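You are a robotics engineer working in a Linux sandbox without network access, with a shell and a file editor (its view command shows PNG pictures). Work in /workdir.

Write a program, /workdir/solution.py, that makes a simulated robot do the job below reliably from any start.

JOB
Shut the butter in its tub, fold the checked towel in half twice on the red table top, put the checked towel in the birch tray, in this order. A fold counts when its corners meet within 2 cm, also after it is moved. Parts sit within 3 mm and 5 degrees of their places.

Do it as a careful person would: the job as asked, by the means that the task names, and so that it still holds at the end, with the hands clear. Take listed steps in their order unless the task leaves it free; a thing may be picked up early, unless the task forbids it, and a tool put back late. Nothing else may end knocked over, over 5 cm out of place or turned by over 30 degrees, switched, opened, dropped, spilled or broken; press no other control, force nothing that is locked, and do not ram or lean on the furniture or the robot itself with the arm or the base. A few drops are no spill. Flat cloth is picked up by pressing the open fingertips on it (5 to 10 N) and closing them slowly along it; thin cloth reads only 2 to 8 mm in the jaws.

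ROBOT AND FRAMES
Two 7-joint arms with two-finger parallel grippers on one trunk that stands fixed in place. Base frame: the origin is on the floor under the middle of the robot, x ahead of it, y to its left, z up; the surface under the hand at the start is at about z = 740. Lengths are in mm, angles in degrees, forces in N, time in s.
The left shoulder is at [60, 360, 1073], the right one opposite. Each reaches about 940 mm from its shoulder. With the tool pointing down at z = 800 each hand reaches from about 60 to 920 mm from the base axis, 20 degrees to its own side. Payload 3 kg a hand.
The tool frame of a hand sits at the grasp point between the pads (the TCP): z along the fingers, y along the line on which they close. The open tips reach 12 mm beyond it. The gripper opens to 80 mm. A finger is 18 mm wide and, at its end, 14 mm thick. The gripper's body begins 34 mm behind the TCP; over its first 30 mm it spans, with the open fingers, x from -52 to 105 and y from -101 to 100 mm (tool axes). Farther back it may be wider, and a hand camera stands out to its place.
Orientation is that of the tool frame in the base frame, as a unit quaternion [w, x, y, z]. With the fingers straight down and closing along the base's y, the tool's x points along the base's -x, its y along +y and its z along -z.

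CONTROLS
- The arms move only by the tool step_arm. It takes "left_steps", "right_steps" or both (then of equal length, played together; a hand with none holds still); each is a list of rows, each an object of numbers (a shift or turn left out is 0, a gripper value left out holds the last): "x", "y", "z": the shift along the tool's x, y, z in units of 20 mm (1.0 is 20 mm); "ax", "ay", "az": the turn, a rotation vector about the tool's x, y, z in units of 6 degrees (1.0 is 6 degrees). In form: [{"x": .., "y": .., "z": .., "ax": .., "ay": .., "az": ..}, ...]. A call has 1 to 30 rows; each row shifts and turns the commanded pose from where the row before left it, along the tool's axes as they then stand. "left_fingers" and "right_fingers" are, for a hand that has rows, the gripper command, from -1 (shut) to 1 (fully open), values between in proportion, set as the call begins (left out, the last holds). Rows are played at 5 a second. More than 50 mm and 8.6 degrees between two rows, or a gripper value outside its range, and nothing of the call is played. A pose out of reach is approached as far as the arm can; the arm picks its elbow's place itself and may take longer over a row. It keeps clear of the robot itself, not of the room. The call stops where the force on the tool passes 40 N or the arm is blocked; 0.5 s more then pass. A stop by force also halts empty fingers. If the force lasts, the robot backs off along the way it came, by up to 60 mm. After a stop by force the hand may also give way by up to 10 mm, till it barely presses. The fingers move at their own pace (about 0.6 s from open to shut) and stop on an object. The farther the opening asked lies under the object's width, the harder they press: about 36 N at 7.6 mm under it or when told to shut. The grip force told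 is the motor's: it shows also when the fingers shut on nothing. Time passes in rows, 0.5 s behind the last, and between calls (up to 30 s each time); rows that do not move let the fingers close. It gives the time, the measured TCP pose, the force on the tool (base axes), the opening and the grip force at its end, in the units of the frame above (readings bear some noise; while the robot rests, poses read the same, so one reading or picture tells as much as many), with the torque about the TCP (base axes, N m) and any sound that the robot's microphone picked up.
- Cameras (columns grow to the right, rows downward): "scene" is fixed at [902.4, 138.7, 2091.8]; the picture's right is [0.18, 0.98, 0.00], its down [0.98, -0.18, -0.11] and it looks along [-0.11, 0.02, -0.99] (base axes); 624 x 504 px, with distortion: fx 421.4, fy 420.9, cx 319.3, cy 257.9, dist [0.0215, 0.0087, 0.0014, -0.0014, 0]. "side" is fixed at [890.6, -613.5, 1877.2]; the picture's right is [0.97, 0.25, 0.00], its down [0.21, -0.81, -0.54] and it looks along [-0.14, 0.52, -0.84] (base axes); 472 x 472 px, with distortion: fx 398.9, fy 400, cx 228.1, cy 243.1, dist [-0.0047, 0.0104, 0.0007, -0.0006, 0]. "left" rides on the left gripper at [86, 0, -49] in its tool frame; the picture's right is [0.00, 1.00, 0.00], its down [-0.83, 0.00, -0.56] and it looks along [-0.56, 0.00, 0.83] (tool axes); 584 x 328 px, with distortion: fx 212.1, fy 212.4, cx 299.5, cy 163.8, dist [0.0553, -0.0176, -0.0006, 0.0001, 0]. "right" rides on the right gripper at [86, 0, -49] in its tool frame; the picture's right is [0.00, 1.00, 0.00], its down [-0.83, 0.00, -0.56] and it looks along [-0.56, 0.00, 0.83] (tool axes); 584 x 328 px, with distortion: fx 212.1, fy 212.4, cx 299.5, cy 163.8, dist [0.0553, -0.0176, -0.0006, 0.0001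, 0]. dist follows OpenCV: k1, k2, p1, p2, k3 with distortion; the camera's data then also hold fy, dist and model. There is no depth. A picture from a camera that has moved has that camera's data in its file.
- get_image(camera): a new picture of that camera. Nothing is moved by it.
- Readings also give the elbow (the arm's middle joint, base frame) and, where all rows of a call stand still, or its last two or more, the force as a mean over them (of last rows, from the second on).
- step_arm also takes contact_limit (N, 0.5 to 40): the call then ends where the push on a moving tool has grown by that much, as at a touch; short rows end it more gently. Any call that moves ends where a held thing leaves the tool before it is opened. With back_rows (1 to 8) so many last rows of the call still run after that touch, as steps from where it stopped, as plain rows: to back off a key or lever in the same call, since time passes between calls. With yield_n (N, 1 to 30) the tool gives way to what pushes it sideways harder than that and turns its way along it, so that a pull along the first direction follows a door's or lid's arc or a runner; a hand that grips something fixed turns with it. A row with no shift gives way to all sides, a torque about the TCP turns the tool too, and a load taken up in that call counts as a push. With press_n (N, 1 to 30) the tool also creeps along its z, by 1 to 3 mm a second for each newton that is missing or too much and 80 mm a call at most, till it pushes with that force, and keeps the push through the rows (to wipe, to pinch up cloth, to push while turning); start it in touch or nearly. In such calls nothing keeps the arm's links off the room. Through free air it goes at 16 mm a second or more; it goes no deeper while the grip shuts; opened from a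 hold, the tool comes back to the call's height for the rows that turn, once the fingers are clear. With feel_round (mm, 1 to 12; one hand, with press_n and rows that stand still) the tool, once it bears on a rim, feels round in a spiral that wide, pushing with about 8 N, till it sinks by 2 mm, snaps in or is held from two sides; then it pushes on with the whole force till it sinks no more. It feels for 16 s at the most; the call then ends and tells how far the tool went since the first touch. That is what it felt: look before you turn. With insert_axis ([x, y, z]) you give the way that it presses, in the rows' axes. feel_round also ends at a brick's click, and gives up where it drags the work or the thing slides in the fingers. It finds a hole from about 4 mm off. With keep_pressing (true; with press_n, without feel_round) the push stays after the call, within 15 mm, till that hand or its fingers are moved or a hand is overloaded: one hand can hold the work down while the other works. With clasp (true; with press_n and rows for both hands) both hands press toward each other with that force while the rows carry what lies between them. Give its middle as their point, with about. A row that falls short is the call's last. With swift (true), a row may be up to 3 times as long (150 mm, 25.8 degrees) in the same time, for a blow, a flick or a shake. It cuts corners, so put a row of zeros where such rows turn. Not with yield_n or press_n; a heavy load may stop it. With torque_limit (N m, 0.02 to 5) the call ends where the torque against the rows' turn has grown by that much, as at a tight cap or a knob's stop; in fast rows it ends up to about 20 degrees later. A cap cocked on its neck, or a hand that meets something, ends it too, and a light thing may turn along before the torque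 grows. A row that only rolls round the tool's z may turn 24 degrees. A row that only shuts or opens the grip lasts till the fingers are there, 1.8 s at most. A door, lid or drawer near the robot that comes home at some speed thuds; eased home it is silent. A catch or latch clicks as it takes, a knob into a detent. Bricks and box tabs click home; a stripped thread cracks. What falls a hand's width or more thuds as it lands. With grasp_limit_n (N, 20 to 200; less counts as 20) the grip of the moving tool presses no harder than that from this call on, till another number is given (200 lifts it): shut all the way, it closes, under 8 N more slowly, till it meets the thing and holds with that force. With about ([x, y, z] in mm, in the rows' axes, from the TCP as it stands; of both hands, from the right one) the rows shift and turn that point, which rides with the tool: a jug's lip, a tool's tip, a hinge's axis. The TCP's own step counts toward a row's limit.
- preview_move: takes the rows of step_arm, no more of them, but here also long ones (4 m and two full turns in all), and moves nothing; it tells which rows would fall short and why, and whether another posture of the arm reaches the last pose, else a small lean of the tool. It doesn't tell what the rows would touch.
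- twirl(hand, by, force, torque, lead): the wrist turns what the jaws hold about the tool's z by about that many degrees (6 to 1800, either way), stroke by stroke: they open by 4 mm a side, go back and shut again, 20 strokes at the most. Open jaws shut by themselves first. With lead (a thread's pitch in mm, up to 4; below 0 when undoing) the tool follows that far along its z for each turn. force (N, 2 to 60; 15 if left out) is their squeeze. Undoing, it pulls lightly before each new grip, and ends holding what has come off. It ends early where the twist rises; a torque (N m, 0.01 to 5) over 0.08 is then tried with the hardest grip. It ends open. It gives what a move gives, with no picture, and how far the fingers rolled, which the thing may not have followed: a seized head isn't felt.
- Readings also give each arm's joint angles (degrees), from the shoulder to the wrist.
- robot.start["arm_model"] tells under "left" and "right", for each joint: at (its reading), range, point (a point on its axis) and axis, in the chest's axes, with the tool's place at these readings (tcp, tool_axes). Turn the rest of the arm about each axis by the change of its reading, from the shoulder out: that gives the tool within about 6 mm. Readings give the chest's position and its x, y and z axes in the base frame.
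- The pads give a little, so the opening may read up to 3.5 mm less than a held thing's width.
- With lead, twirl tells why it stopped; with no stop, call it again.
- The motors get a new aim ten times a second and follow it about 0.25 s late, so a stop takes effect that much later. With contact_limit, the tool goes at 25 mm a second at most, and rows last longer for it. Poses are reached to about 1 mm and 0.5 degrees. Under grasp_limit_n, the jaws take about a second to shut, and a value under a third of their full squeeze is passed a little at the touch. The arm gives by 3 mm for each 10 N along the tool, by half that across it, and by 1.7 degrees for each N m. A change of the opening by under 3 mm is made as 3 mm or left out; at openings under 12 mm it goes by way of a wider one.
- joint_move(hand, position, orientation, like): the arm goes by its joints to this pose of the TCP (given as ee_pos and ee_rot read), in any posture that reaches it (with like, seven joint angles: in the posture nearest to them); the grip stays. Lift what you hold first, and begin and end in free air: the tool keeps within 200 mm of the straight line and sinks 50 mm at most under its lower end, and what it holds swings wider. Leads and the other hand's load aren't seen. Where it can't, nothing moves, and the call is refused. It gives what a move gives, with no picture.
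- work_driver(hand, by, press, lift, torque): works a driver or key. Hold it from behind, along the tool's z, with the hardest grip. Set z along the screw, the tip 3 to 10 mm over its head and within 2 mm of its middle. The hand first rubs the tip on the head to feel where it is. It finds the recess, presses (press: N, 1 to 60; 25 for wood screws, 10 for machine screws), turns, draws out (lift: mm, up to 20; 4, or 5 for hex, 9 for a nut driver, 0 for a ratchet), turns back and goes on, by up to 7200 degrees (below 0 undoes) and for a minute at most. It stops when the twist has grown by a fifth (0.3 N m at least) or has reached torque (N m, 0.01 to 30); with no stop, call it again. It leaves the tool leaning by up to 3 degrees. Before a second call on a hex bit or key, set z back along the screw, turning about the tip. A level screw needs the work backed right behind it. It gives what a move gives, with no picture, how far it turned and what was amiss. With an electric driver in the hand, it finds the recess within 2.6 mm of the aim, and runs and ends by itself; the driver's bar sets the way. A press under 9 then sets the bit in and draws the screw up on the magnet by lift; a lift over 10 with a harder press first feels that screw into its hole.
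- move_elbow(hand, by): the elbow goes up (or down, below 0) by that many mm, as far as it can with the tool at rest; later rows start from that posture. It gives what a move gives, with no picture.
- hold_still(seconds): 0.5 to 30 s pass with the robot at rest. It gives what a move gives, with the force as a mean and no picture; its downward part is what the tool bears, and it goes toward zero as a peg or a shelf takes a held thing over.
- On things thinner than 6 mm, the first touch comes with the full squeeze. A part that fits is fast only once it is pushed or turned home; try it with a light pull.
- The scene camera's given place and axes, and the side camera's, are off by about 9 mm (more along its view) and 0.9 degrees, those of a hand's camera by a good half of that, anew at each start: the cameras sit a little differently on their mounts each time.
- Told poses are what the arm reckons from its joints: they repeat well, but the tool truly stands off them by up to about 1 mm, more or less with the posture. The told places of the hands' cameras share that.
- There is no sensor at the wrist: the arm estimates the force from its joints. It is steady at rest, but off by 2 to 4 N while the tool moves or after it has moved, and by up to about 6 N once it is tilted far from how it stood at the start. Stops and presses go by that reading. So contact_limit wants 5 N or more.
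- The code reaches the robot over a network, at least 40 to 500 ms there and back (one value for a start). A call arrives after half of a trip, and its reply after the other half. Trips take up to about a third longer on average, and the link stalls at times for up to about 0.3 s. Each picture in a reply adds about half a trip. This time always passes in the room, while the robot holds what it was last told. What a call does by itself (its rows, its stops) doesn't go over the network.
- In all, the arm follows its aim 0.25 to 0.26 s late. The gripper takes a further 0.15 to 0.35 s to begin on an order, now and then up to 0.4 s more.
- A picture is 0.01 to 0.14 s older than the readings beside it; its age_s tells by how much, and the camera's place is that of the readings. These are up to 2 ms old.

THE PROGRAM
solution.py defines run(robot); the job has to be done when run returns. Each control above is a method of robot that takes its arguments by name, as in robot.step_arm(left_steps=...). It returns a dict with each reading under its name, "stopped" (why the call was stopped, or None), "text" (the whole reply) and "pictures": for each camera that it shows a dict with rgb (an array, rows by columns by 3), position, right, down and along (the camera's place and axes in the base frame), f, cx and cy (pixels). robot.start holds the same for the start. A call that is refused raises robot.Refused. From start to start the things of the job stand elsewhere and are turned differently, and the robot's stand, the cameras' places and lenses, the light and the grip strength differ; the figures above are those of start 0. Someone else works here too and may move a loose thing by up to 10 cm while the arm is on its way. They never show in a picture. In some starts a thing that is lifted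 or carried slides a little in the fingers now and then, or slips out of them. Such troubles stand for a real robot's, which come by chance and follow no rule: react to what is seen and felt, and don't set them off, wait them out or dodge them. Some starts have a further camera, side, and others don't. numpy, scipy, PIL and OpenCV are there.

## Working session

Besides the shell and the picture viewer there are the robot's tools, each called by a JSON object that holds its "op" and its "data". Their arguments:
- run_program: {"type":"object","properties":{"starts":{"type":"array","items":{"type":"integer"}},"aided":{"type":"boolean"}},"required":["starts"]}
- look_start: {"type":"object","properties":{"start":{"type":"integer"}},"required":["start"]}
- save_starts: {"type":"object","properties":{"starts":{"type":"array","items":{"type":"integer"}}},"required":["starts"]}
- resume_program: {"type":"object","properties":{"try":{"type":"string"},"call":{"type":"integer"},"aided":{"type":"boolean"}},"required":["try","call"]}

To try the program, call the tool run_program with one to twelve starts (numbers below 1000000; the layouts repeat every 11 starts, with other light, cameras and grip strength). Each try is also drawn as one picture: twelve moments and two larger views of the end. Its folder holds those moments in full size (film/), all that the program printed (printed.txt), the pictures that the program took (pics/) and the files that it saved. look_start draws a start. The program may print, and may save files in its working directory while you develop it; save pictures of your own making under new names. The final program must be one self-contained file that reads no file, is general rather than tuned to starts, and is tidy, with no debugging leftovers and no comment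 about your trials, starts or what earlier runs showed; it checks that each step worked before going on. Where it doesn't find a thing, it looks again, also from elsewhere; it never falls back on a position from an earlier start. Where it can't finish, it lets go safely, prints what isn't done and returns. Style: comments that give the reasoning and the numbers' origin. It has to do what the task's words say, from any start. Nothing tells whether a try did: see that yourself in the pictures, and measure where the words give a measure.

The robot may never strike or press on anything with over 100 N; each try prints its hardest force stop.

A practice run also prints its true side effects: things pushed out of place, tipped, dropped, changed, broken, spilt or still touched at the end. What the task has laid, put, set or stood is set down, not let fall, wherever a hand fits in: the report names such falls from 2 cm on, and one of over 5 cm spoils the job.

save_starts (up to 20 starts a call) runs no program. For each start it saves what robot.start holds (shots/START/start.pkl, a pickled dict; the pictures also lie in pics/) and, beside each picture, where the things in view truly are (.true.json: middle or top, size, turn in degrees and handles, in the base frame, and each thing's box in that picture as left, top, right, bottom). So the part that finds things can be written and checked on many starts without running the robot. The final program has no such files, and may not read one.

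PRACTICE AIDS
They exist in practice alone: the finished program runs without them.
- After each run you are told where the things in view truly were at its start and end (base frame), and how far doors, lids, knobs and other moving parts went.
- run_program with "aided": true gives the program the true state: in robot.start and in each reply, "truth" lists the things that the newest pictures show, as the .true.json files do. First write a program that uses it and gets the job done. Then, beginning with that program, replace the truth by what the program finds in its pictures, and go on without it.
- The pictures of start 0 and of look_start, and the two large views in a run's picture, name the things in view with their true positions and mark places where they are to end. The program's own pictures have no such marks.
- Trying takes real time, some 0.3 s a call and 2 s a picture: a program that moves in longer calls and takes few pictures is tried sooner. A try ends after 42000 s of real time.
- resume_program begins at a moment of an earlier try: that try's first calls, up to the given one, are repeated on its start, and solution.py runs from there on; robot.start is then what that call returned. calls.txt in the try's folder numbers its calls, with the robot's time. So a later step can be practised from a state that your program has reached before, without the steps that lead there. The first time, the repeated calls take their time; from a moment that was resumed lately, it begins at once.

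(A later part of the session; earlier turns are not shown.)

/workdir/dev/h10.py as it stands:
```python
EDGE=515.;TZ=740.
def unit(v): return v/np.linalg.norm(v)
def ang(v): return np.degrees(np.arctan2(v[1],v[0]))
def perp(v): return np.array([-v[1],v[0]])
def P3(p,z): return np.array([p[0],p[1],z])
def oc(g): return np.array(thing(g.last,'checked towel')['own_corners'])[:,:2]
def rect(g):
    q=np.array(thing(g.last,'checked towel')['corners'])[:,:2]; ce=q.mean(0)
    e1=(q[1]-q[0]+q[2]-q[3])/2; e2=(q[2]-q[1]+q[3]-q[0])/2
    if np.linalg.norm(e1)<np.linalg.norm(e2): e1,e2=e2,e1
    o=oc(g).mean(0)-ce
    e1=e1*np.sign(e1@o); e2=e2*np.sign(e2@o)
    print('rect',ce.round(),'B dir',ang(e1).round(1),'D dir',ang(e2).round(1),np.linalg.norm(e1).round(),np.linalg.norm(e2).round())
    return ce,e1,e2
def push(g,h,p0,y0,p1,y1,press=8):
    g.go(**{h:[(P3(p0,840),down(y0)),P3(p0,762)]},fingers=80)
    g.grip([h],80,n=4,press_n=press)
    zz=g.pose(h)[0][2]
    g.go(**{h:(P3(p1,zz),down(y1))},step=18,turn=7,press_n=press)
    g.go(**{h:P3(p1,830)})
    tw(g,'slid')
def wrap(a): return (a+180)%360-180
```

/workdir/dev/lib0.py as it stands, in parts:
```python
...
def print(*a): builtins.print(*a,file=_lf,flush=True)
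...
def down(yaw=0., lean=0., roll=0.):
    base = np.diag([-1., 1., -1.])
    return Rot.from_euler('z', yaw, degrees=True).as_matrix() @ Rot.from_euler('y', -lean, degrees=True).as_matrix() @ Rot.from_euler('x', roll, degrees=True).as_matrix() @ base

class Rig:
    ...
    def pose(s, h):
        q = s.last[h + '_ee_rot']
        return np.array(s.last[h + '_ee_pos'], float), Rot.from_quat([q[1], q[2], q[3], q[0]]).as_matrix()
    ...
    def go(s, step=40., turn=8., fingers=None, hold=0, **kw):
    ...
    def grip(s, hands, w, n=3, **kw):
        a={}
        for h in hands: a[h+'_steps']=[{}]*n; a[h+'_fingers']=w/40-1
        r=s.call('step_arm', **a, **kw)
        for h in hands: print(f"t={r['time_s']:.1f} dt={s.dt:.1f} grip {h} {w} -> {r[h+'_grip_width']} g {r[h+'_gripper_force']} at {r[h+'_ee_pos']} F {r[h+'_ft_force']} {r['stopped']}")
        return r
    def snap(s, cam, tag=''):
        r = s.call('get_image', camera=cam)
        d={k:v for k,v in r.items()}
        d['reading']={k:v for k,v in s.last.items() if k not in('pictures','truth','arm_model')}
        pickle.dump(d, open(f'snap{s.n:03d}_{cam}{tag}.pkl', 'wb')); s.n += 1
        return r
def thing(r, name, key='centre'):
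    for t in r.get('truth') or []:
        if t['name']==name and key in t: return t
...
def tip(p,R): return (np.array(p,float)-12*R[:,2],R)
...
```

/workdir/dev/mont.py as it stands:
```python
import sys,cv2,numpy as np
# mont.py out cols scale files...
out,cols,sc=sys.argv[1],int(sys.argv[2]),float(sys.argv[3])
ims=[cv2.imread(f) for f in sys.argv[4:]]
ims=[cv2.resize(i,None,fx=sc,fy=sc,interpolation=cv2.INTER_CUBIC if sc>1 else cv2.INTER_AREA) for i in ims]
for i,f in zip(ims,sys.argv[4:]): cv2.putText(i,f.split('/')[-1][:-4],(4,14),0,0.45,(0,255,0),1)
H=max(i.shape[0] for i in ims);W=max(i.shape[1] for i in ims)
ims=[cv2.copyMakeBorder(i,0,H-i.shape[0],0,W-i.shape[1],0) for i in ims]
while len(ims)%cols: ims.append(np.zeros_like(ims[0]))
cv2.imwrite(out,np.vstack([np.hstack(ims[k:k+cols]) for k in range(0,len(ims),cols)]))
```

```bash
cd /workdir; for s in 12 20 21 22 24 25 26 27 28 29 30 34; do echo "== $s $(grep -E 'VARIANT|lean' runs/015_start$s/log.txt | tr '\n' ' ')"; grep -E "grip left" runs/015_start$s/log.txt | head -3 | cut -c1-130; grep -B1 -E "ST down" runs/015_start$s/log.txt | head -2| cut -c1-130;  grep -E "ST lifted" runs/015_start$s/log.txt | cut -c1-130; done
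```

```text
== 12 VARIANT {'dz': 10, 'op': 4} lean 5.664036021973907 
t=28.0 dt=10.3 grip left 0 -> 36.2 g 17.7 at [578.9, 341.0, 785.4] F [-1.6, 1.7, 1.1] None
t=39.2 dt=4.6 grip left 40.2 -> 40.1 g 0.1 at [858.1, 334.6, 789.6] F [-0.2, 1.7, -1.1] None
t=50.6 dt=6.2 grip left 0 -> 26.4 g 40.8 at [718.2, 302.2, 775.0] F [-2.1, 3.4, 2.3] None
t=37.3 dt=9.2 left at [858.9 335.  789.5] err [0.1 0.  9.6] 0.4 F [-0.6, 1.5, 1.8] w 36.2 g 17.3 
ST down [('pat', [860.0, 335.0, 770.0], 0, {}), ('lid', [719.0, 302.0, 759.0], 0, {}), ('tub', [860.0, 335.0, 770.0], 0, {})]
ST lifted [('pat', [580.0, 341.0, 852.0], 0, {}), ('lid', [719.0, 302.0, 759.0], 0, {}), ('tub', [860.0, 335.0, 770.0], 0, {})]
ST lifted [('pat', [860.0, 335.0, 770.0], 0, {}), ('lid', [718.0, 302.0, 856.0], 0, {}), ('tub', [859.0, 335.0, 770.0], 0, {})]
== 20 VARIANT {'dz': 14, 'op': 4} lean 0 
t=28.4 dt=7.6 grip left 0 -> 39.6 g 17.9 at [598.3, 313.8, 781.6] F [0.4, 1.3, 0.1] None
t=40.3 dt=8.4 grip left 43.6 -> 43.0 g 0.1 at [830.4, 350.9, 787.1] F [2.6, 0.7, 3.1] None
t=51.1 dt=5.8 grip left 0 -> 26.4 g 38.7 at [709.8, 329.9, 774.6] F [0.7, 1.4, 1.1] None
t=38.1 dt=11.5 left at [830.  351.3 785.8] err [0.  0.3 9.8] 0.3 F [1.8, 1.0, 1.2] w 39.6 g 17.0 
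ST down [('pat', [831.0, 351.0, 770.0], 0, {}), ('lid', [710.0, 330.0, 759.0], 0, {}), ('tub', [830.0, 351.0, 770.0], 0, {})]
ST lifted [('pat', [600.0, 313.0, 857.0], 0, {}), ('lid', [710.0, 330.0, 759.0], 0, {}), ('tub', [830.0, 351.0, 770.0], 0, {})]
ST lifted [('pat', [831.0, 352.0, 770.0], 0, {}), ('lid', [710.0, 330.0, 856.0], 0, {}), ('tub', [830.0, 351.0, 770.0], 0, {})]
== 21 VARIANT {'dz': 10, 'op': 4} lean 3.0731134999074543 
t=23.4 dt=5.6 grip left 0 -> 38.1 g 17.9 at [589.4, 353.9, 785.4] F [-0.2, 1.5, -0.1] None
t=33.6 dt=4.3 grip left 42.1 -> 41.6 g 0.0 at [850.9, 370.2, 793.8] F [-1.7, 0.3, 1.3] None
t=44.1 dt=5.3 grip left 0 -> 26.6 g 19.9 at [723.5, 371.5, 774.1] F [0.1, 1.4, 0.1] None
t=31.8 dt=9.4 left at [851.6 369.7 793.9] err [ 1.2 -0.3 13.9] 0.5 F [-0.7, 1.1, 1.2] w 37.8 g 17.0 
ST down [('pat', [853.0, 371.0, 770.0], 0, {}), ('lid', [724.0, 372.0, 759.0], 0, {}), ('tub', [851.0, 370.0, 770.0], 0, {})]
ST lifted [('pat', [589.0, 355.0, 853.0], 0, {}), ('lid', [724.0, 372.0, 759.0], 0, {}), ('tub', [851.0, 370.0, 770.0], 0, {})]
ST lifted [('pat', [851.0, 373.0, 770.0], 0, {}), ('lid', [723.0, 372.0, 759.0], 0, {}), ('tub', [851.0, 370.0, 770.0], 0, {})]
== 22 VARIANT {'dz': 14, 'op': 8} lean 0.002848984118139065 
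t=25.5 dt=7.6 grip left 0 -> 36.4 g 17.8 at [579.2, 287.5, 781.4] F [0.4, -1.4, 0.6] None
t=36.6 dt=5.1 grip left 44.4 -> 43.1 g 0.1 at [840.1, 355.9, 787.8] F [-0.3, 0.5, 2.8] None
t=47.6 dt=8.3 grip left 0 -> 26.3 g 37.5 at [704.2, 378.3, 774.3] F [1.1, 0.1, 0.0] None
t=34.8 dt=11.5 left at [840.8 355.9 785.2] err [ 0.8 -0.1  9.2] 0.4 F [0.4, -0.4, 0.6] w 34.7 g 17.6 
ST down [('pat', [840.0, 356.0, 770.0], 0, {}), ('lid', [704.0, 378.0, 759.0], 0, {}), ('tub', [840.0, 356.0, 770.0], 0, {})]
ST lifted [('pat', [579.0, 286.0, 856.0], 0, {}), ('lid', [704.0, 378.0, 759.0], 0, {}), ('tub', [840.0, 356.0, 770.0], 0, {})]
ST lifted [('pat', [839.0, 355.0, 770.0], 0, {}), ('lid', [704.0, 377.0, 857.0], 0, {}), ('tub', [840.0, 356.0, 770.0], 0, {})]
== 24 VARIANT {'dz': 18, 'op': 8} lean 2.6450020258389864 
t=33.3 dt=7.0 grip left 0 -> 39.2 g 21.0 at [582.4, 322.2, 778.0] F [0.1, 0.8, -1.5] None
t=48.2 dt=6.2 grip left 47.2 -> 44.4 g 0.0 at [848.2, 311.3, 789.0] F [0.7, 1.2, 1.5] None
t=61.3 dt=7.6 grip left 0 -> 26.6 g 21.8 at [712.0, 372.3, 775.3] F [0.5, 2.5, -1.4] None
t=45.5 dt=13.5 left at [847.2 311.3 785.1] err [-0.2  0.3 13.1] 0.3 F [0.3, 0.8, -1.4] w 38.5 g 19.8 
ST down [('pat', [847.0, 311.0, 773.0], 0, {}), ('lid', [713.0, 372.0, 759.0], 0, {}), ('tub', [848.0, 311.0, 770.0], 0, {})]
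ST lifted [('pat', [583.0, 322.0, 860.0], 0, {}), ('lid', [713.0, 372.0, 759.0], 0, {}), ('tub', [848.0, 311.0, 770.0], 0, {})]
ST lifted [('pat', [846.0, 311.0, 770.0], 0, {}), ('lid', [710.0, 362.0, 759.0], 0, {}), ('tub', [846.0, 310.0, 770.0], 0, {})]
== 25 VARIANT {'dz': 14, 'op': 8} lean 2.8552957318793424 
t=34.4 dt=9.5 grip left 0 -> 36.0 g 16.9 at [591.2, 303.9, 782.0] F [-1.2, -0.4, 0.3] None
t=47.8 dt=5.7 grip left 44.0 -> 43.4 g 0.0 at [849.5, 339.0, 787.3] F [1.0, 2.2, 3.3] None
t=62.0 dt=5.6 grip left 0 -> 26.4 g 33.9 at [709.8, 342.8, 775.6] F [1.3, 1.7, 0.8] None
t=45.3 dt=12.2 left at [849.2 339.1 785.9] err [-0.2  0.1  9.9] 0.4 F [0.1, 2.4, 0.3] w 35.3 g 17.4 
ST down [('pat', [849.0, 339.0, 770.0], 0, {}), ('lid', [711.0, 342.0, 759.0], 0, {}), ('tub', [850.0, 339.0, 770.0], 0, {})]
ST lifted [('pat', [592.0, 304.0, 856.0], 0, {}), ('lid', [711.0, 342.0, 759.0], 0, {}), ('tub', [850.0, 339.0, 770.0], 0, {})]
ST lifted [('pat', [848.0, 339.0, 770.0], 0, {}), ('lid', [712.0, 342.0, 856.0], 1, {}), ('tub', [849.0, 339.0, 770.0], 0, {})]
== 26 VARIANT {'dz': 10, 'op': 4} lean 3.7119707444047534 
t=29.1 dt=7.7 grip left 0 -> 37.4 g 17.0 at [581.4, 373.6, 786.3] F [0.0, 0.2, 0.1] None
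t=42.2 dt=5.3 grip left 41.4 -> 41.9 g 0.0 at [852.7, 335.9, 790.1] F [0.7, -0.2, -1.5] None
t=53.6 dt=7.7 grip left 0 -> 26.5 g 33.9 at [709.9, 365.0, 774.6] F [0.4, -0.2, -0.9] None
t=40.2 dt=10.5 left at [852.7 335.9 790.1] err [ 0.5 -0.1 10.1] 0.2 F [0.8, -0.5, 0.2] w 36.8 g 18.0 
ST down [('pat', [854.0, 336.0, 770.0], 0, {}), ('lid', [711.0, 365.0, 759.0], 0, {}), ('tub', [853.0, 336.0, 770.0], 0, {})]
ST lifted [('pat', [584.0, 374.0, 852.0], 0, {}), ('lid', [711.0, 365.0, 759.0], 0, {}), ('tub', [853.0, 336.0, 770.0], 0, {})]
ST lifted [('pat', [853.0, 336.0, 770.0], 0, {}), ('lid', [711.0, 365.0, 856.0], 0, {}), ('tub', [853.0, 336.0, 770.0], 0, {})]
== 27 VARIANT {'dz': 10, 'op': 4} lean 0.8340428539583576 
t=34.2 dt=7.5 grip left 0 -> 33.8 g 18.9 at [590.1, 372.6, 785.3] F [-1.1, -1.0, 1.2] None
t=47.7 dt=6.1 grip left 37.8 -> 37.8 g 0.4 at [842.5, 362.4, 789.3] F [-0.7, 1.1, 2.6] None
t=61.1 dt=7.1 grip left 0 -> 26.7 g 21.3 at [709.6, 331.0, 774.4] F [-1.0, -0.5, 2.8] None
t=45.1 dt=9.8 left at [842.5 362.4 789.3] err [-0.3  0.4  9.3] 0.5 F [-1.2, 1.5, 3.0] w 33.8 g 18.5 
ST down [('pat', [844.0, 363.0, 770.0], 0, {}), ('lid', [710.0, 330.0, 759.0], 0, {}), ('tub', [843.0, 362.0, 770.0], 0, {})]
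ST lifted [('pat', [593.0, 373.0, 852.0], 1, {}), ('lid', [710.0, 330.0, 759.0], 0, {}), ('tub', [843.0, 362.0, 770.0], 0, {})]
ST lifted [('pat', [854.0, 367.0, 770.0], 0, {}), ('lid', [710.0, 330.0, 857.0], 0, {}), ('tub', [843.0, 362.0, 770.0], 0, {})]
== 28 VARIANT {'dz': 18, 'op': 8} lean 7.013446910460585 
t=23.7 dt=5.8 grip left 0 -> 35.7 g 18.9 at [591.1, 327.1, 777.5] F [-0.4, -0.6, -0.4] None
t=34.4 dt=6.0 grip left 43.7 -> 39.9 g 0.1 at [864.5, 339.9, 786.2] F [0.1, -0.4, 6.0] None
t=45.1 dt=7.2 grip left 0 -> 26.6 g 21.8 at [704.7, 294.6, 774.4] F [0.0, -0.4, 1.0] None
t=32.5 dt=13.4 left at [864.7 340.2 782.7] err [ 1.2  0.2 10.8] 0.2 F [-0.5, -0.7, 0.4] w 34.6 g 21.1 
ST down [('pat', [865.0, 340.0, 771.0], 0, {}), ('lid', [707.0, 294.0, 759.0], 0, {}), ('tub', [864.0, 340.0, 770.0], 0, {})]
ST lifted [('pat', [591.0, 326.0, 861.0], 1, {}), ('lid', [707.0, 294.0, 759.0], 0, {}), ('tub', [865.0, 340.0, 770.0], 0, {})]
ST lifted [('pat', [862.0, 341.0, 770.0], 0, {}), ('lid', [708.0, 294.0, 857.0], 0, {}), ('tub', [861.0, 341.0, 770.0], 0, {})]
== 29 VARIANT {'dz': 10, 'op': 4} lean 0.2180170926590424 
t=30.1 dt=8.4 grip left 0 -> 38.4 g 16.9 at [570.8, 273.8, 785.7] F [-0.3, 0.0, 0.7] None
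t=42.0 dt=5.0 grip left 42.4 -> 42.4 g 0.1 at [840.6, 325.8, 790.3] F [0.7, 0.9, 0.6] None
t=53.6 dt=7.8 grip left 0 -> 26.4 g 42.9 at [688.0, 344.2, 773.9] F [0.3, 1.2, 1.7] None
t=40.1 dt=10.8 left at [840.7 324.6 790.2] err [ 0.7 -0.4 10.2] 0.5 F [1.0, 0.3, 1.0] w 38.4 g 17.0 
ST down [('pat', [841.0, 325.0, 770.0], 0, {}), ('lid', [688.0, 344.0, 759.0], 0, {}), ('tub', [840.0, 325.0, 770.0], 0, {})]
ST lifted [('pat', [571.0, 275.0, 852.0], 0, {}), ('lid', [688.0, 344.0, 759.0], 0, {}), ('tub', [840.0, 325.0, 770.0], 0, {})]
ST lifted [('pat', [838.0, 328.0, 770.0], 0, {}), ('lid', [688.0, 345.0, 858.0], 0, {}), ('tub', [840.0, 325.0, 770.0], 0, {})]
== 30 VARIANT {'dz': 18, 'op': 4} lean 6.1221942380246075 
t=24.0 dt=5.1 grip left 0 -> 37.7 g 18.2 at [589.0, 306.7, 777.9] F [-0.3, 0.1, 0.5] None
t=35.0 dt=4.5 grip left 41.7 -> 40.8 g 0.0 at [861.6, 367.4, 786.4] F [-1.1, 0.9, 3.0] None
t=46.2 dt=5.2 grip left 0 -> 26.5 g 21.1 at [727.7, 361.6, 774.7] F [-0.5, 0.5, -0.1] None
t=33.1 dt=11.2 left at [861.6 367.8 783.3] err [ 0.9 -0.2 11.4] 0.1 F [-1.7, 0.6, 0.0] w 36.4 g 20.1 
ST down [('pat', [863.0, 367.0, 771.0], 0, {}), ('lid', [729.0, 362.0, 759.0], 0, {}), ('tub', [861.0, 367.0, 770.0], 0, {})]
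ST lifted [('pat', [590.0, 305.0, 861.0], 0, {}), ('lid', [729.0, 362.0, 759.0], 0, {}), ('tub', [862.0, 368.0, 770.0], 0, {})]
ST lifted [('pat', [861.0, 367.0, 770.0], 0, {}), ('lid', [729.0, 359.0, 759.0], 0, {}), ('tub', [860.0, 367.0, 770.0], 0, {})]
== 34 VARIANT {'dz': 10, 'op': 4} lean 5.664036021973907 
t=29.2 dt=7.1 grip left 0 -> 38.9 g 15.7 at [578.9, 341.2, 786.3] F [-2.6, -0.1, 0.4] None
t=41.2 dt=5.0 grip left 42.9 -> 42.9 g 0.5 at [858.5, 335.5, 795.7] F [-2.1, -1.3, 1.4] None
t=52.4 dt=6.7 grip left 0 -> 26.4 g 28.3 at [718.2, 301.8, 774.1] F [-2.7, -1.6, -0.9] None
t=38.9 dt=9.1 left at [859.  335.7 795.7] err [ 0.2  0.7 15.8] 0.4 F [-1.8, -1.3, 1.6] w 38.9 g 14.6 
ST down [('pat', [861.0, 336.0, 770.0], 0, {}), ('lid', [719.0, 302.0, 759.0], 0, {}), ('tub', [860.0, 335.0, 770.0], 0, {})]
ST lifted [('pat', [579.0, 341.0, 848.0], 0, {}), ('lid', [719.0, 302.0, 759.0], 0, {}), ('tub', [860.0, 335.0, 770.0], 0, {})]
ST lifted [('pat', [860.0, 336.0, 770.0], 0, {}), ('lid', [719.0, 302.0, 857.0], 0, {}), ('tub', [860.0, 335.0, 770.0], 0, {})]
```

```bash
cd /workdir; cat runs/015_start21/log.txt | cut -c1-170 | sed -n '15,62p' | grep -v "^right\|^left_\|^chest"; cat runs/015_start22/printed.txt; cat runs/015_start22/calls.txt | head -0
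```

```text
t=18.5 dt=3.3 left at [589.3 354.5 881. ] err [-0.1  0.5 -1. ] 0.6 F [-0.7, 1.0, 1.4] w 70.0 g 0.1 
ST above [('pat', [590.0, 354.0, 766.0], 0, {}), ('lid', [724.0, 372.0, 759.0], 0, {}), ('tub', [851.0, 370.0, 770.0], 0, {})]
t=19.6 dt=1.8 left at [589.2 354.1 812.9] err [-0.2  0.1  0.9] 0.5 F [-0.5, 1.6, 1.8] w 70.0 g 0.0 
t=21.2 dt=3.8 left at [589.5 353.8 784.9] err [ 0.1 -0.2 -1.1] 0.4 F [0.7, 1.5, 0.5] w 70.0 g 0.1 
t=23.4 dt=5.6 grip left 0 -> 38.1 g 17.9 at [589.4, 353.9, 785.4] F [-0.2, 1.5, -0.1] None
ST gripped [('pat', [590.0, 355.0, 766.0], 0, {}), ('lid', [724.0, 372.0, 759.0], 0, {}), ('tub', [851.0, 370.0, 770.0], 0, {})]
t=24.8 dt=4.2 left at [588.9 354.2 872.5] err [-0.5  0.2  0.5] 0.1 F [-1.5, 1.5, -1.6] w 38.1 g 18.1 
ST lifted [('pat', [589.0, 355.0, 853.0], 0, {}), ('lid', [724.0, 372.0, 759.0], 0, {}), ('tub', [851.0, 370.0, 770.0], 0, {})]
t=27.1 dt=5.8 left at [850.3 370.5 911.4] err [-0.1  0.5 -0.6] 0.1 F [0.2, 1.4, 0.2] w 37.8 g 17.6 
t=28.4 dt=3.5 left at [850.6 369.8 847.4] err [ 0.2 -0.2  0.4] 0.1 F [-1.0, 1.3, 0.1] w 37.8 g 16.8 
ST over [('pat', [852.0, 371.0, 823.0], 0, {}), ('lid', [724.0, 372.0, 759.0], 0, {}), ('tub', [851.0, 370.0, 770.0], 0, {})]
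STOP stopped in row 2 (left hand): the force on the tool changed by as much as was asked; the commanded pose now lies on the row's line, as far along as the tool got
t=31.8 dt=9.4 left at [851.6 369.7 793.9] err [ 1.2 -0.3 13.9] 0.5 F [-0.7, 1.1, 1.2] w 37.8 g 17.0 
ST down [('pat', [853.0, 371.0, 770.0], 0, {}), ('lid', [724.0, 372.0, 759.0], 0, {}), ('tub', [851.0, 370.0, 770.0], 0, {})]
t=33.6 dt=4.3 grip left 42.1 -> 41.6 g 0.0 at [850.9, 370.2, 793.8] F [-1.7, 0.3, 1.3] None
ST opened [('pat', [852.0, 371.0, 770.0], 0, {}), ('lid', [724.0, 372.0, 759.0], 0, {}), ('tub', [851.0, 370.0, 770.0], 0, {})]
t=35.0 dt=3.8 left at [850.  369.8 841.6] err [-0.4 -0.2 -0.4] 0.3 F [-1.4, 2.1, 1.2] w 41.6 g 0.1 
ST out [('pat', [851.0, 373.0, 770.0], 0, {}), ('lid', [724.0, 372.0, 759.0], 0, {}), ('tub', [851.0, 370.0, 770.0], 0, {})]
t=36.6 dt=3.6 left at [878.3 370.3 911.7] err [-2.1  0.3 -0.3] 0.6 F [-0.4, 1.5, 0.7] w 59.8 g 0.0 
t=38.9 dt=3.7 left at [724.6 372.6 883.3] err [1.2 0.6 1.3] 0.4 F [0.7, 3.0, 0.5] w 59.8 g 0.1 
t=40.0 dt=2.5 left at [723.8 371.8 807. ] err [ 0.4 -0.2  0. ] 0.4 F [-1.0, 0.9, 0.2] w 59.8 g 0.1 
t=41.9 dt=3.4 left at [723.5 371.4 774.2] err [ 0.1 -0.6 -0.8] 0.4 F [-0.1, 1.2, 0.2] w 59.8 g 0.0 
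t=44.1 dt=5.3 grip left 0 -> 26.6 g 19.9 at [723.5, 371.5, 774.1] F [0.1, 1.4, 0.1] None
ST lid gripped [('pat', [851.0, 373.0, 770.0], 0, {}), ('lid', [724.0, 373.0, 759.0], 0, {}), ('tub', [851.0, 370.0, 770.0], 0, {})]
STOP stopped in row 4 (left hand): the held thing left the tool; the commanded pose is now the measured one
t=45.4 dt=4.2 left at [722.9 373.  871.3] err [-0.5  1.  -0.7] 0.4 F [-0.2, 1.4, 0.6] w 0.0 g 15.6 
ST lifted [('pat', [851.0, 373.0, 770.0], 0, {}), ('lid', [723.0, 372.0, 759.0], 0, {}), ('tub', [851.0, 370.0, 770.0], 0, {})]
t=47.1 dt=3.3 left at [850.4 369.9 941.5] err [ 0.  -0.1 -0.5] 0.4 F [0.4, 1.8, 0.0] w 0.0 g 15.2 
t=48.6 dt=2.6 left at [850.8 370.  847.1] err [0.4 0.  0.1] 0.5 F [-1.6, 1.0, 0.6] w 0.0 g 15.6 
ST over [('pat', [851.0, 373.0, 770.0], 0, {}), ('lid', [723.0, 372.0, 759.0], 0, {}), ('tub', [851.0, 370.0, 770.0], 0, {})]
t=50.6 dt=3.9 left at [850.3 370.5 812.2] err [-0.1  0.5  0.2] 0.4 F [-1.9, 1.8, 0.8] w 0.0 g 15.2 
ST down [('pat', [851.0, 373.0, 770.0], 0, {}), ('lid', [723.0, 372.0, 759.0], 0, {}), ('tub', [851.0, 370.0, 770.0], 0, {})]
t=52.4 dt=5.7 grip left 0 -> 0.0 g 15.5 at [852.4, 370.6, 797.4] F [-3.8, 0.8, 11.8] None
ST pressed [('pat', [854.0, 373.0, 768.0], 0, {}), ('lid', [723.0, 372.0, 759.0], 0, {}), ('tub', [851.0, 370.0, 770.0], 0, {})]
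time_s: 52.4
```

```bash
cd /workdir; for s in 24 27 28 30 34; do echo "== $s"; sed -n '/ST out/,$p' runs/015_start$s/log.txt | grep -E "^t=|^ST|^STOP" | sed -n '5,22p' | sed "s/, {})/)/g; s/dt=[0-9.]* //" | cut -c1-150; done
```

```text
== 24
t=58.8 left at [712.  372.2 775.2] err [-0.4  0.2  0.2] 0.2 F [0.4, 2.4, -1.4] w 59.5 g 0.0 
t=61.3 grip left 0 -> 26.6 g 21.8 at [712.0, 372.3, 775.3] F [0.5, 2.5, -1.4] None
ST lid gripped [('pat', [846.0, 311.0, 770.0], 0), ('lid', [713.0, 372.0, 759.0], 0), ('tub', [846.0, 310.0, 770.0], 0)]
STOP stopped in row 4 (left hand): the held thing left the tool; the commanded pose is now the measured one
t=62.8 left at [712.3 373.  870.8] err [-0.1  1.  -1.2] 0.5 F [0.9, 1.6, -2.8] w 0.0 g 17.8 
ST lifted [('pat', [846.0, 311.0, 770.0], 0), ('lid', [710.0, 362.0, 759.0], 0), ('tub', [846.0, 310.0, 770.0], 0)]
t=65.7 left at [845.3 309.9 941.7] err [-0.1 -0.1 -0.3] 0.3 F [0.4, 1.0, -1.1] w 0.0 g 16.9 
t=68.0 left at [846.  309.5 847.4] err [ 0.6 -0.5  0.4] 0.3 F [1.1, 0.3, -2.8] w 0.0 g 16.9 
ST over [('pat', [846.0, 311.0, 770.0], 0), ('lid', [710.0, 362.0, 759.0], 0), ('tub', [846.0, 310.0, 770.0], 0)]
t=70.4 left at [845.2 309.7 811.9] err [-0.2 -0.3 -0.1] 0.2 F [1.3, 1.3, -2.7] w 0.0 g 17.3 
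ST down [('pat', [846.0, 311.0, 770.0], 0), ('lid', [710.0, 362.0, 759.0], 0), ('tub', [846.0, 310.0, 770.0], 0)]
t=72.6 grip left 0 -> 0.0 g 17.6 at [847.7, 309.6, 797.9] F [-4.1, 1.4, 14.1] None
ST pressed [('pat', [848.0, 311.0, 768.0], 0), ('lid', [710.0, 362.0, 759.0], 0), ('tub', [846.0, 310.0, 770.0], 0)]
t=74.7 grip left 50 -> 22.0 g 0.1 at [847.9, 309.6, 800.4] F [1.8, 2.0, -0.4] stopped in row 1 (left hand): the force on the tool passed its limit at 
ST opened [('pat', [849.0, 310.0, 770.0], 0), ('lid', [710.0, 362.0, 759.0], 0), ('tub', [846.0, 310.0, 770.0], 0)]
t=76.5 left at [844.6 309.8 931.2] err [-0.8 -0.2 -0.8] 0.3 F [1.7, 2.0, -2.8] w 6.3 g 0.1 
ST end [('pat', [850.0, 310.0, 770.0], 0), ('lid', [710.0, 362.0, 759.0], 0), ('tub', [846.0, 310.0, 770.0], 0)]
== 27
t=58.5 left at [709.6 331.  774.3] err [-0.2  1.  -0.7] 0.1 F [-1.5, -0.6, 3.0] w 59.8 g 0.1 
t=61.1 grip left 0 -> 26.7 g 21.3 at [709.6, 331.0, 774.4] F [-1.0, -0.5, 2.8] None
ST lid gripped [('pat', [854.0, 367.0, 770.0], 0), ('lid', [710.0, 331.0, 759.0], 0), ('tub', [843.0, 362.0, 770.0], 0)]
t=62.8 left at [709.8 330.4 871.7] err [-0.   0.4 -0.3] 0.4 F [-0.1, 0.1, -0.2] w 26.7 g 22.2 
ST lifted [('pat', [854.0, 367.0, 770.0], 0), ('lid', [710.0, 330.0, 857.0], 0), ('tub', [843.0, 362.0, 770.0], 0)]
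t=65.2 left at [842.6 362.3 942.4] err [-0.2  0.3  0.4] 0.2 F [-0.9, -0.8, 2.9] w 26.7 g 21.8 
t=67.4 left at [842.6 361.2 847.2] err [-0.2 -0.8  0.2] 0.2 F [-0.7, -0.3, 2.9] w 26.7 g 22.1 
ST over [('pat', [854.0, 367.0, 770.0], 0), ('lid', [843.0, 361.0, 832.0], 0), ('tub', [843.0, 362.0, 770.0], 0)]
STOP stopped in row 1 (left hand): the force on the tool changed by as much as was asked; the commanded pose now lies on the row's line, as far along 
t=69.4 left at [843.5 362.3 827.4] err [ 0.7  0.3 15.4] 0.0 F [-0.9, -0.3, 2.3] w 26.7 g 21.8 
ST down [('pat', [854.0, 367.0, 770.0], 0), ('lid', [844.0, 363.0, 812.0], 0), ('tub', [843.0, 362.0, 770.0], 0)]
t=71.5 grip left 0 -> 26.7 g 22.0 at [844.1, 362.0, 827.3] F [-5.8, 0.0, 13.6] None
ST pressed [('pat', [855.0, 367.0, 770.0], 0), ('lid', [844.0, 362.0, 812.0], 0), ('tub', [844.0, 362.0, 770.0], 0)]
t=73.8 grip left 50 -> 49.6 g 0.2 at [844.2, 361.9, 826.6] F [-1.1, -0.5, 1.6] None
ST opened [('pat', [855.0, 367.0, 770.0], 0), ('lid', [844.0, 362.0, 812.0], 0), ('tub', [844.0, 362.0, 770.0], 0)]
t=75.4 left at [842.3 362.1 924.3] err [-0.5  0.1 -7.7] 0.2 F [1.1, -0.4, 1.5] w 49.6 g 0.1 
ST end [('pat', [855.0, 367.0, 770.0], 0), ('lid', [844.0, 362.0, 812.0], 0), ('tub', [844.0, 362.0, 770.0], 0)]
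== 28
t=42.8 left at [704.3 294.  774.6] err [-1.2  0.  -0.3] 0.3 F [-0.6, -1.1, 1.4] w 60.4 g 0.0 
t=45.1 grip left 0 -> 26.6 g 21.8 at [704.7, 294.6, 774.4] F [0.0, -0.4, 1.0] None
ST lid gripped [('pat', [862.0, 341.0, 770.0], 0), ('lid', [708.0, 294.0, 759.0], 0), ('tub', [861.0, 341.0, 770.0], 0)]
t=46.5 left at [705.4 294.  872.1] err [-0.1  0.   0.2] 0.4 F [-0.6, -0.1, 0.8] w 26.6 g 21.9 
ST lifted [('pat', [862.0, 341.0, 770.0], 0), ('lid', [708.0, 294.0, 857.0], 0), ('tub', [861.0, 341.0, 770.0], 0)]
t=48.5 left at [860.3 340.7 941.4] err [ 0.8 -0.3 -0.5] 0.2 F [0.2, -0.3, 0.8] w 26.6 g 21.6 
t=50.0 left at [859.  341.4 847.2] err [-0.5  0.4  0.3] 0.5 F [-0.4, -0.8, -0.2] w 26.6 g 21.5 
ST over [('pat', [862.0, 341.0, 770.0], 0), ('lid', [862.0, 341.0, 832.0], 1), ('tub', [861.0, 341.0, 770.0], 0)]
STOP stopped in row 1 (left hand): the force on the tool changed by as much as was asked; the commanded pose now lies on the row's line, as far along 
t=51.7 left at [859.6 341.5 827.6] err [ 0.1  0.5 15.7] 0.2 F [-1.0, 0.0, 1.1] w 26.6 g 21.3 
ST down [('pat', [864.0, 342.0, 770.0], 0), ('lid', [863.0, 341.0, 812.0], 0), ('tub', [862.0, 341.0, 770.0], 0)]
t=53.5 grip left 0 -> 26.6 g 21.6 at [861.2, 341.4, 827.3] F [-6.3, 0.3, 13.4] None
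ST pressed [('pat', [865.0, 341.0, 770.0], 0), ('lid', [864.0, 341.0, 812.0], 0), ('tub', [864.0, 341.0, 770.0], 0)]
t=55.9 grip left 50 -> 49.8 g 0.0 at [861.0, 341.4, 827.5] F [-1.0, -0.1, 0.0] None
ST opened [('pat', [866.0, 341.0, 770.0], 0), ('lid', [864.0, 341.0, 812.0], 0), ('tub', [864.0, 341.0, 770.0], 0)]
t=57.3 left at [859.4 340.3 923. ] err [-0.1 -0.7 -8.9] 0.7 F [-0.4, -1.8, 1.0] w 49.8 g 0.1 
ST end [('pat', [866.0, 341.0, 770.0], 0), ('lid', [864.0, 341.0, 812.0], 0), ('tub', [864.0, 341.0, 770.0], 0)]
== 30
t=44.0 left at [727.7 361.5 774.5] err [-0.  -0.5 -0.4] 0.2 F [-0.4, 0.6, -0.3] w 60.2 g 0.0 
t=46.2 grip left 0 -> 26.5 g 21.1 at [727.7, 361.6, 774.7] F [-0.5, 0.5, -0.1] None
ST lid gripped [('pat', [861.0, 367.0, 770.0], 0), ('lid', [728.0, 361.0, 759.0], 0), ('tub', [860.0, 367.0, 770.0], 0)]
STOP stopped in row 3 (left hand): the held thing left the tool; the commanded pose is now the measured one
t=47.2 left at [727.8 361.8 870. ] err [ 0.1 -0.2 -1.9] 0.3 F [-1.3, -0.2, 0.9] w 0.0 g 15.7 
ST lifted [('pat', [861.0, 367.0, 770.0], 0), ('lid', [729.0, 359.0, 759.0], 0), ('tub', [860.0, 367.0, 770.0], 0)]
t=49.8 left at [857.6 367.6 941.6] err [-1.1  0.6 -0.3] 0.1 F [-0.4, -0.6, 1.0] w 0.0 g 15.8 
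t=51.5 left at [858.9 366.7 846.5] err [ 0.2 -0.3 -0.4] 0.2 F [-0.6, 0.9, 0.7] w 0.0 g 15.9 
ST over [('pat', [861.0, 367.0, 770.0], 0), ('lid', [729.0, 359.0, 759.0], 0), ('tub', [860.0, 367.0, 770.0], 0)]
t=53.5 left at [858.6 367.6 811.8] err [-0.1  0.6 -0.1] 0.0 F [-0.4, -0.2, 1.2] w 0.0 g 16.2 
ST down [('pat', [861.0, 367.0, 770.0], 0), ('lid', [729.0, 359.0, 759.0], 0), ('tub', [860.0, 367.0, 770.0], 0)]
t=55.3 grip left 0 -> 0.0 g 16.1 at [861.5, 367.7, 798.7] F [-4.3, 0.7, 12.0] None
ST pressed [('pat', [862.0, 367.0, 768.0], 0), ('lid', [729.0, 359.0, 759.0], 0), ('tub', [860.0, 367.0, 770.0], 0)]
t=58.0 grip left 50 -> 49.6 g 0.0 at [861.8, 367.4, 799.4] F [-1.2, -0.4, 0.4] None
ST opened [('pat', [862.0, 368.0, 770.0], 0), ('lid', [729.0, 359.0, 759.0], 0), ('tub', [860.0, 367.0, 770.0], 0)]
t=59.7 left at [857.3 366.6 923.5] err [-1.4 -0.4 -8.4] 0.2 F [0.3, -0.4, 0.6] w 49.6 g 0.2 
ST end [('pat', [862.0, 368.0, 770.0], 0), ('lid', [729.0, 359.0, 759.0], 0), ('tub', [860.0, 367.0, 770.0], 0)]
== 34
t=50.1 left at [718.2 301.9 773.6] err [ 0.4 -0.1 -1.3] 0.3 F [-2.5, -1.8, -0.2] w 59.7 g 0.0 
t=52.4 grip left 0 -> 26.4 g 28.3 at [718.2, 301.8, 774.1] F [-2.7, -1.6, -0.9] None
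ST lid gripped [('pat', [860.0, 336.0, 770.0], 0), ('lid', [719.0, 302.0, 759.0], 0), ('tub', [860.0, 335.0, 770.0], 0)]
t=54.0 left at [717.8 301.8 872.3] err [-0.  -0.2  0.4] 0.1 F [-2.0, -1.2, -1.1] w 26.4 g 28.2 
ST lifted [('pat', [860.0, 336.0, 770.0], 0), ('lid', [719.0, 302.0, 857.0], 0), ('tub', [860.0, 335.0, 770.0], 0)]
STOP stopped in row 6 (left hand): the held thing left the tool; the commanded pose is now the measured one
t=56.3 left at [857.9 335.6 941.8] err [-0.9  0.6 -0.1] 0.2 F [-2.8, 0.6, -0.2] w 0.0 g 22.3 
t=58.2 left at [860.1 335.7 849.2] err [ 0.3 -0.3  2.3] 0.1 F [-3.1, -0.3, 4.1] w 0.0 g 21.7 
ST over [('pat', [859.0, 336.0, 770.0], 0), ('lid', [861.0, 328.0, 816.0], 11), ('tub', [861.0, 336.0, 770.0], 0)]
STOP stopped in row 1 (left hand): the force on the tool changed by as much as was asked; the commanded pose now lies on the row's line, as far along 
t=59.4 left at [860.3 335.7 849.2] err [ 0.5 -0.3 37.3] 0.1 F [-1.9, -0.4, 1.9] w 0.0 g 22.4 
ST down [('pat', [860.0, 336.0, 770.0], 0), ('lid', [861.0, 328.0, 816.0], 11), ('tub', [862.0, 336.0, 770.0], 0)]
t=61.4 grip left 0 -> 0.0 g 21.4 at [860.9, 335.4, 848.9] F [-7.1, 0.1, 14.1] None
ST pressed [('pat', [860.0, 336.0, 770.0], 0), ('lid', [862.0, 328.0, 816.0], 11), ('tub', [862.0, 336.0, 770.0], 0)]
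t=63.8 grip left 50 -> 49.5 g 0.1 at [861.1, 335.3, 848.4] F [-2.7, -0.3, 0.2] None
ST opened [('pat', [861.0, 335.0, 770.0], 0), ('lid', [862.0, 327.0, 816.0], 11), ('tub', [863.0, 335.0, 770.0], 0)]
t=65.4 left at [859.8 336.2 923.9] err [-0.   0.2 -8. ] 0.7 F [-1.8, 0.8, -0.6] w 49.5 g 0.1 
ST end [('pat', [861.0, 335.0, 770.0], 0), ('lid', [862.0, 327.0, 816.0], 11), ('tub', [863.0, 335.0, 770.0], 0)]
```

```bash
cd /workdir; ls runs/015_start22/*.pkl | xargs -n1 basename | tr '\n' ' '; python dev/mont.py dev/m.png 3 0.8 $(ls runs/015_start22/pics/*_left.png | tail -10 | head -9)
```

```text
snap000_left_c.pkl snap001_right_c.pkl snap002_scene.pkl snap003_left_c.pkl snap004_right_c.pkl snap005_left_c.pkl snap006_right_c.pkl snap007_left_c.pkl snap008_right_c.pkl snap009_left_c.pkl snap010_right_c.pkl snap011_left_o.pkl snap012_right_o.pkl snap013_left_b.pkl snap014_left_hb.pkl snap015_left_t.pkl snap016_left_t.pkl snap017_left_in.pkl snap018_left_bt.pkl snap019_left_l.pkl snap020_left_hl.pkl snap021_left_tl.pkl snap022_left_e.pkl start.pkl 
```

View /workdir/dev/m.png

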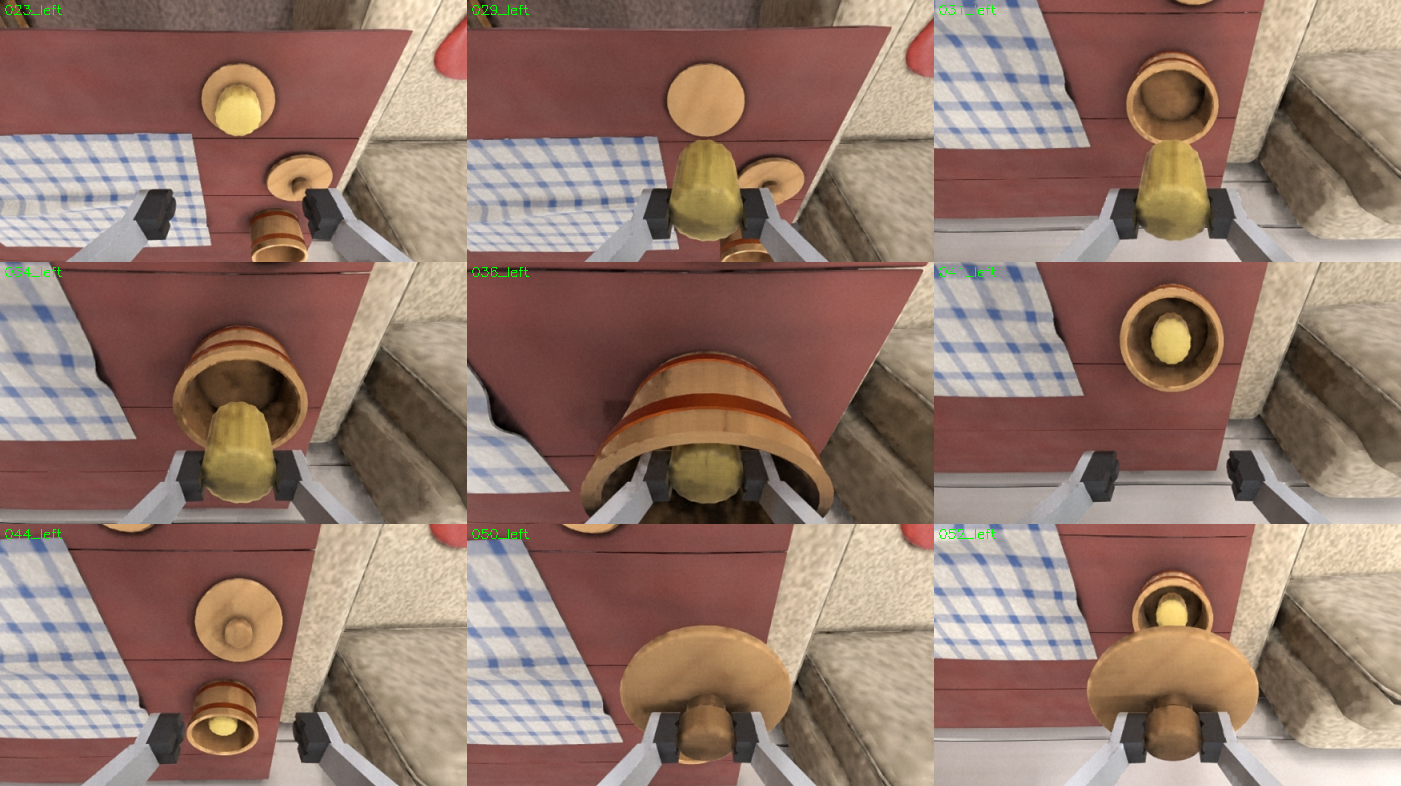

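```bash
cd /workdir; cat dev/h10.py > dev/e14.py; cat >> dev/e14.py <<'EOF'
def st(g,tag):
    o=[]
    for n in ('fluted butter pat','butter tub lid','butter tub'):
        t=thing(g.last,n)
        if t: o.append((n[-3:],t['centre'],t['tilt']))
    print('ST',tag,o)
def loc(g,n):
    return np.array(thing(g.last,n)['centre'])
def run(robot):
    g=Rig(robot); k=int(robot.start['pictures']['scene']['position'][0]*10)%2
    V=dict(dz=14,F=[4,7][k]); print('VARIANT',V)
    g.go(left=([640,300,1000],down(0,0)),right=([560,-330,1000],down(0,0)))
    g.snap('left','_o')
    b=loc(g,'fluted butter pat');t=loc(g,'butter tub');l=loc(g,'butter tub lid')
    lean=max(0,(np.hypot(t[0]-60,t[1]-360)-790)/3.6); R=down(0,lean); print('lean',lean)
    def T(p,z): return tip(P3(p,z),R)
    for tr in range(3):
        b=loc(g,'fluted butter pat')
        g.go(left=T(b,850),fingers=64,hold=1);g.snap('left','_b');st(g,'above')
        b=loc(g,'fluted butter pat');z=b[2]+18-V['dz']
        g.go(left=T(b,z+20));g.go(left=T(b,z),contact_limit=8)
        for w in (43,42,41,40,39,38):
            g.grip(['left'],w+4,n=1,grasp_limit_n=20)
            g.grip(['left'],w,n=1)
            if g.last['left_gripper_force']>=V['F']: break
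        st(g,'gripped');w=g.last['left_grip_width']
        r=g.go(left=T(b,838),hold=1);st(g,'lifted');g.snap('left','_hb')
        if r['stopped']: continue
        r=g.go(left=T(t,838),hold=1);g.snap('left','_t');st(g,'over');t=loc(g,'butter tub')
        if r['stopped']: continue
        g.go(left=T(t,764),contact_limit=6);st(g,'down')
        g.grip(['left'],w+3.5,n=2);st(g,'opened')
        g.go(left=T(t,830),step=15);st(g,'out')
        break
    g.go(left=T(t+[10,0,0],900),fingers=60,hold=1);g.snap('left','_bt')
    for tr in range(4):
        l=loc(g,'butter tub lid')
        g.go(left=T(l,l[2]+100),fingers=56,hold=1);g.snap('left','_l');l=loc(g,'butter tub lid')
        g.go(left=T(l,l[2]+22));g.go(left=T(l,l[2]-12),contact_limit=6)
        g.go(left=g.pose('left')[0]+[0,0,1.5])
        g.grip(['left'],0,n=3,grasp_limit_n=200);st(g,'lid gripped')
        r=g.go(left=T(l,832),hold=1);st(g,'lifted');g.snap('left','_hl')
        if r['stopped']: continue
        t=loc(g,'butter tub')
        r=g.go(left=T(t,832),hold=1);g.snap('left','_tl');t=loc(g,'butter tub');st(g,'over')
        if r['stopped']: continue
        g.go(left=T(t,795),contact_limit=6);st(g,'down')
        r=g.grip(['left'],0,n=5,press_n=12);st(g,'pressed')
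        g.grip(['left'],50,n=2);st(g,'opened')
        break
    g.go(left=T(t,920),hold=1);g.snap('left','_e');st(g,'end')
EOF
cat dev/lib0.py dev/e14.py > solution.py; python -c "import solution"; rm -f log.txt
```

```text
(no output)
```

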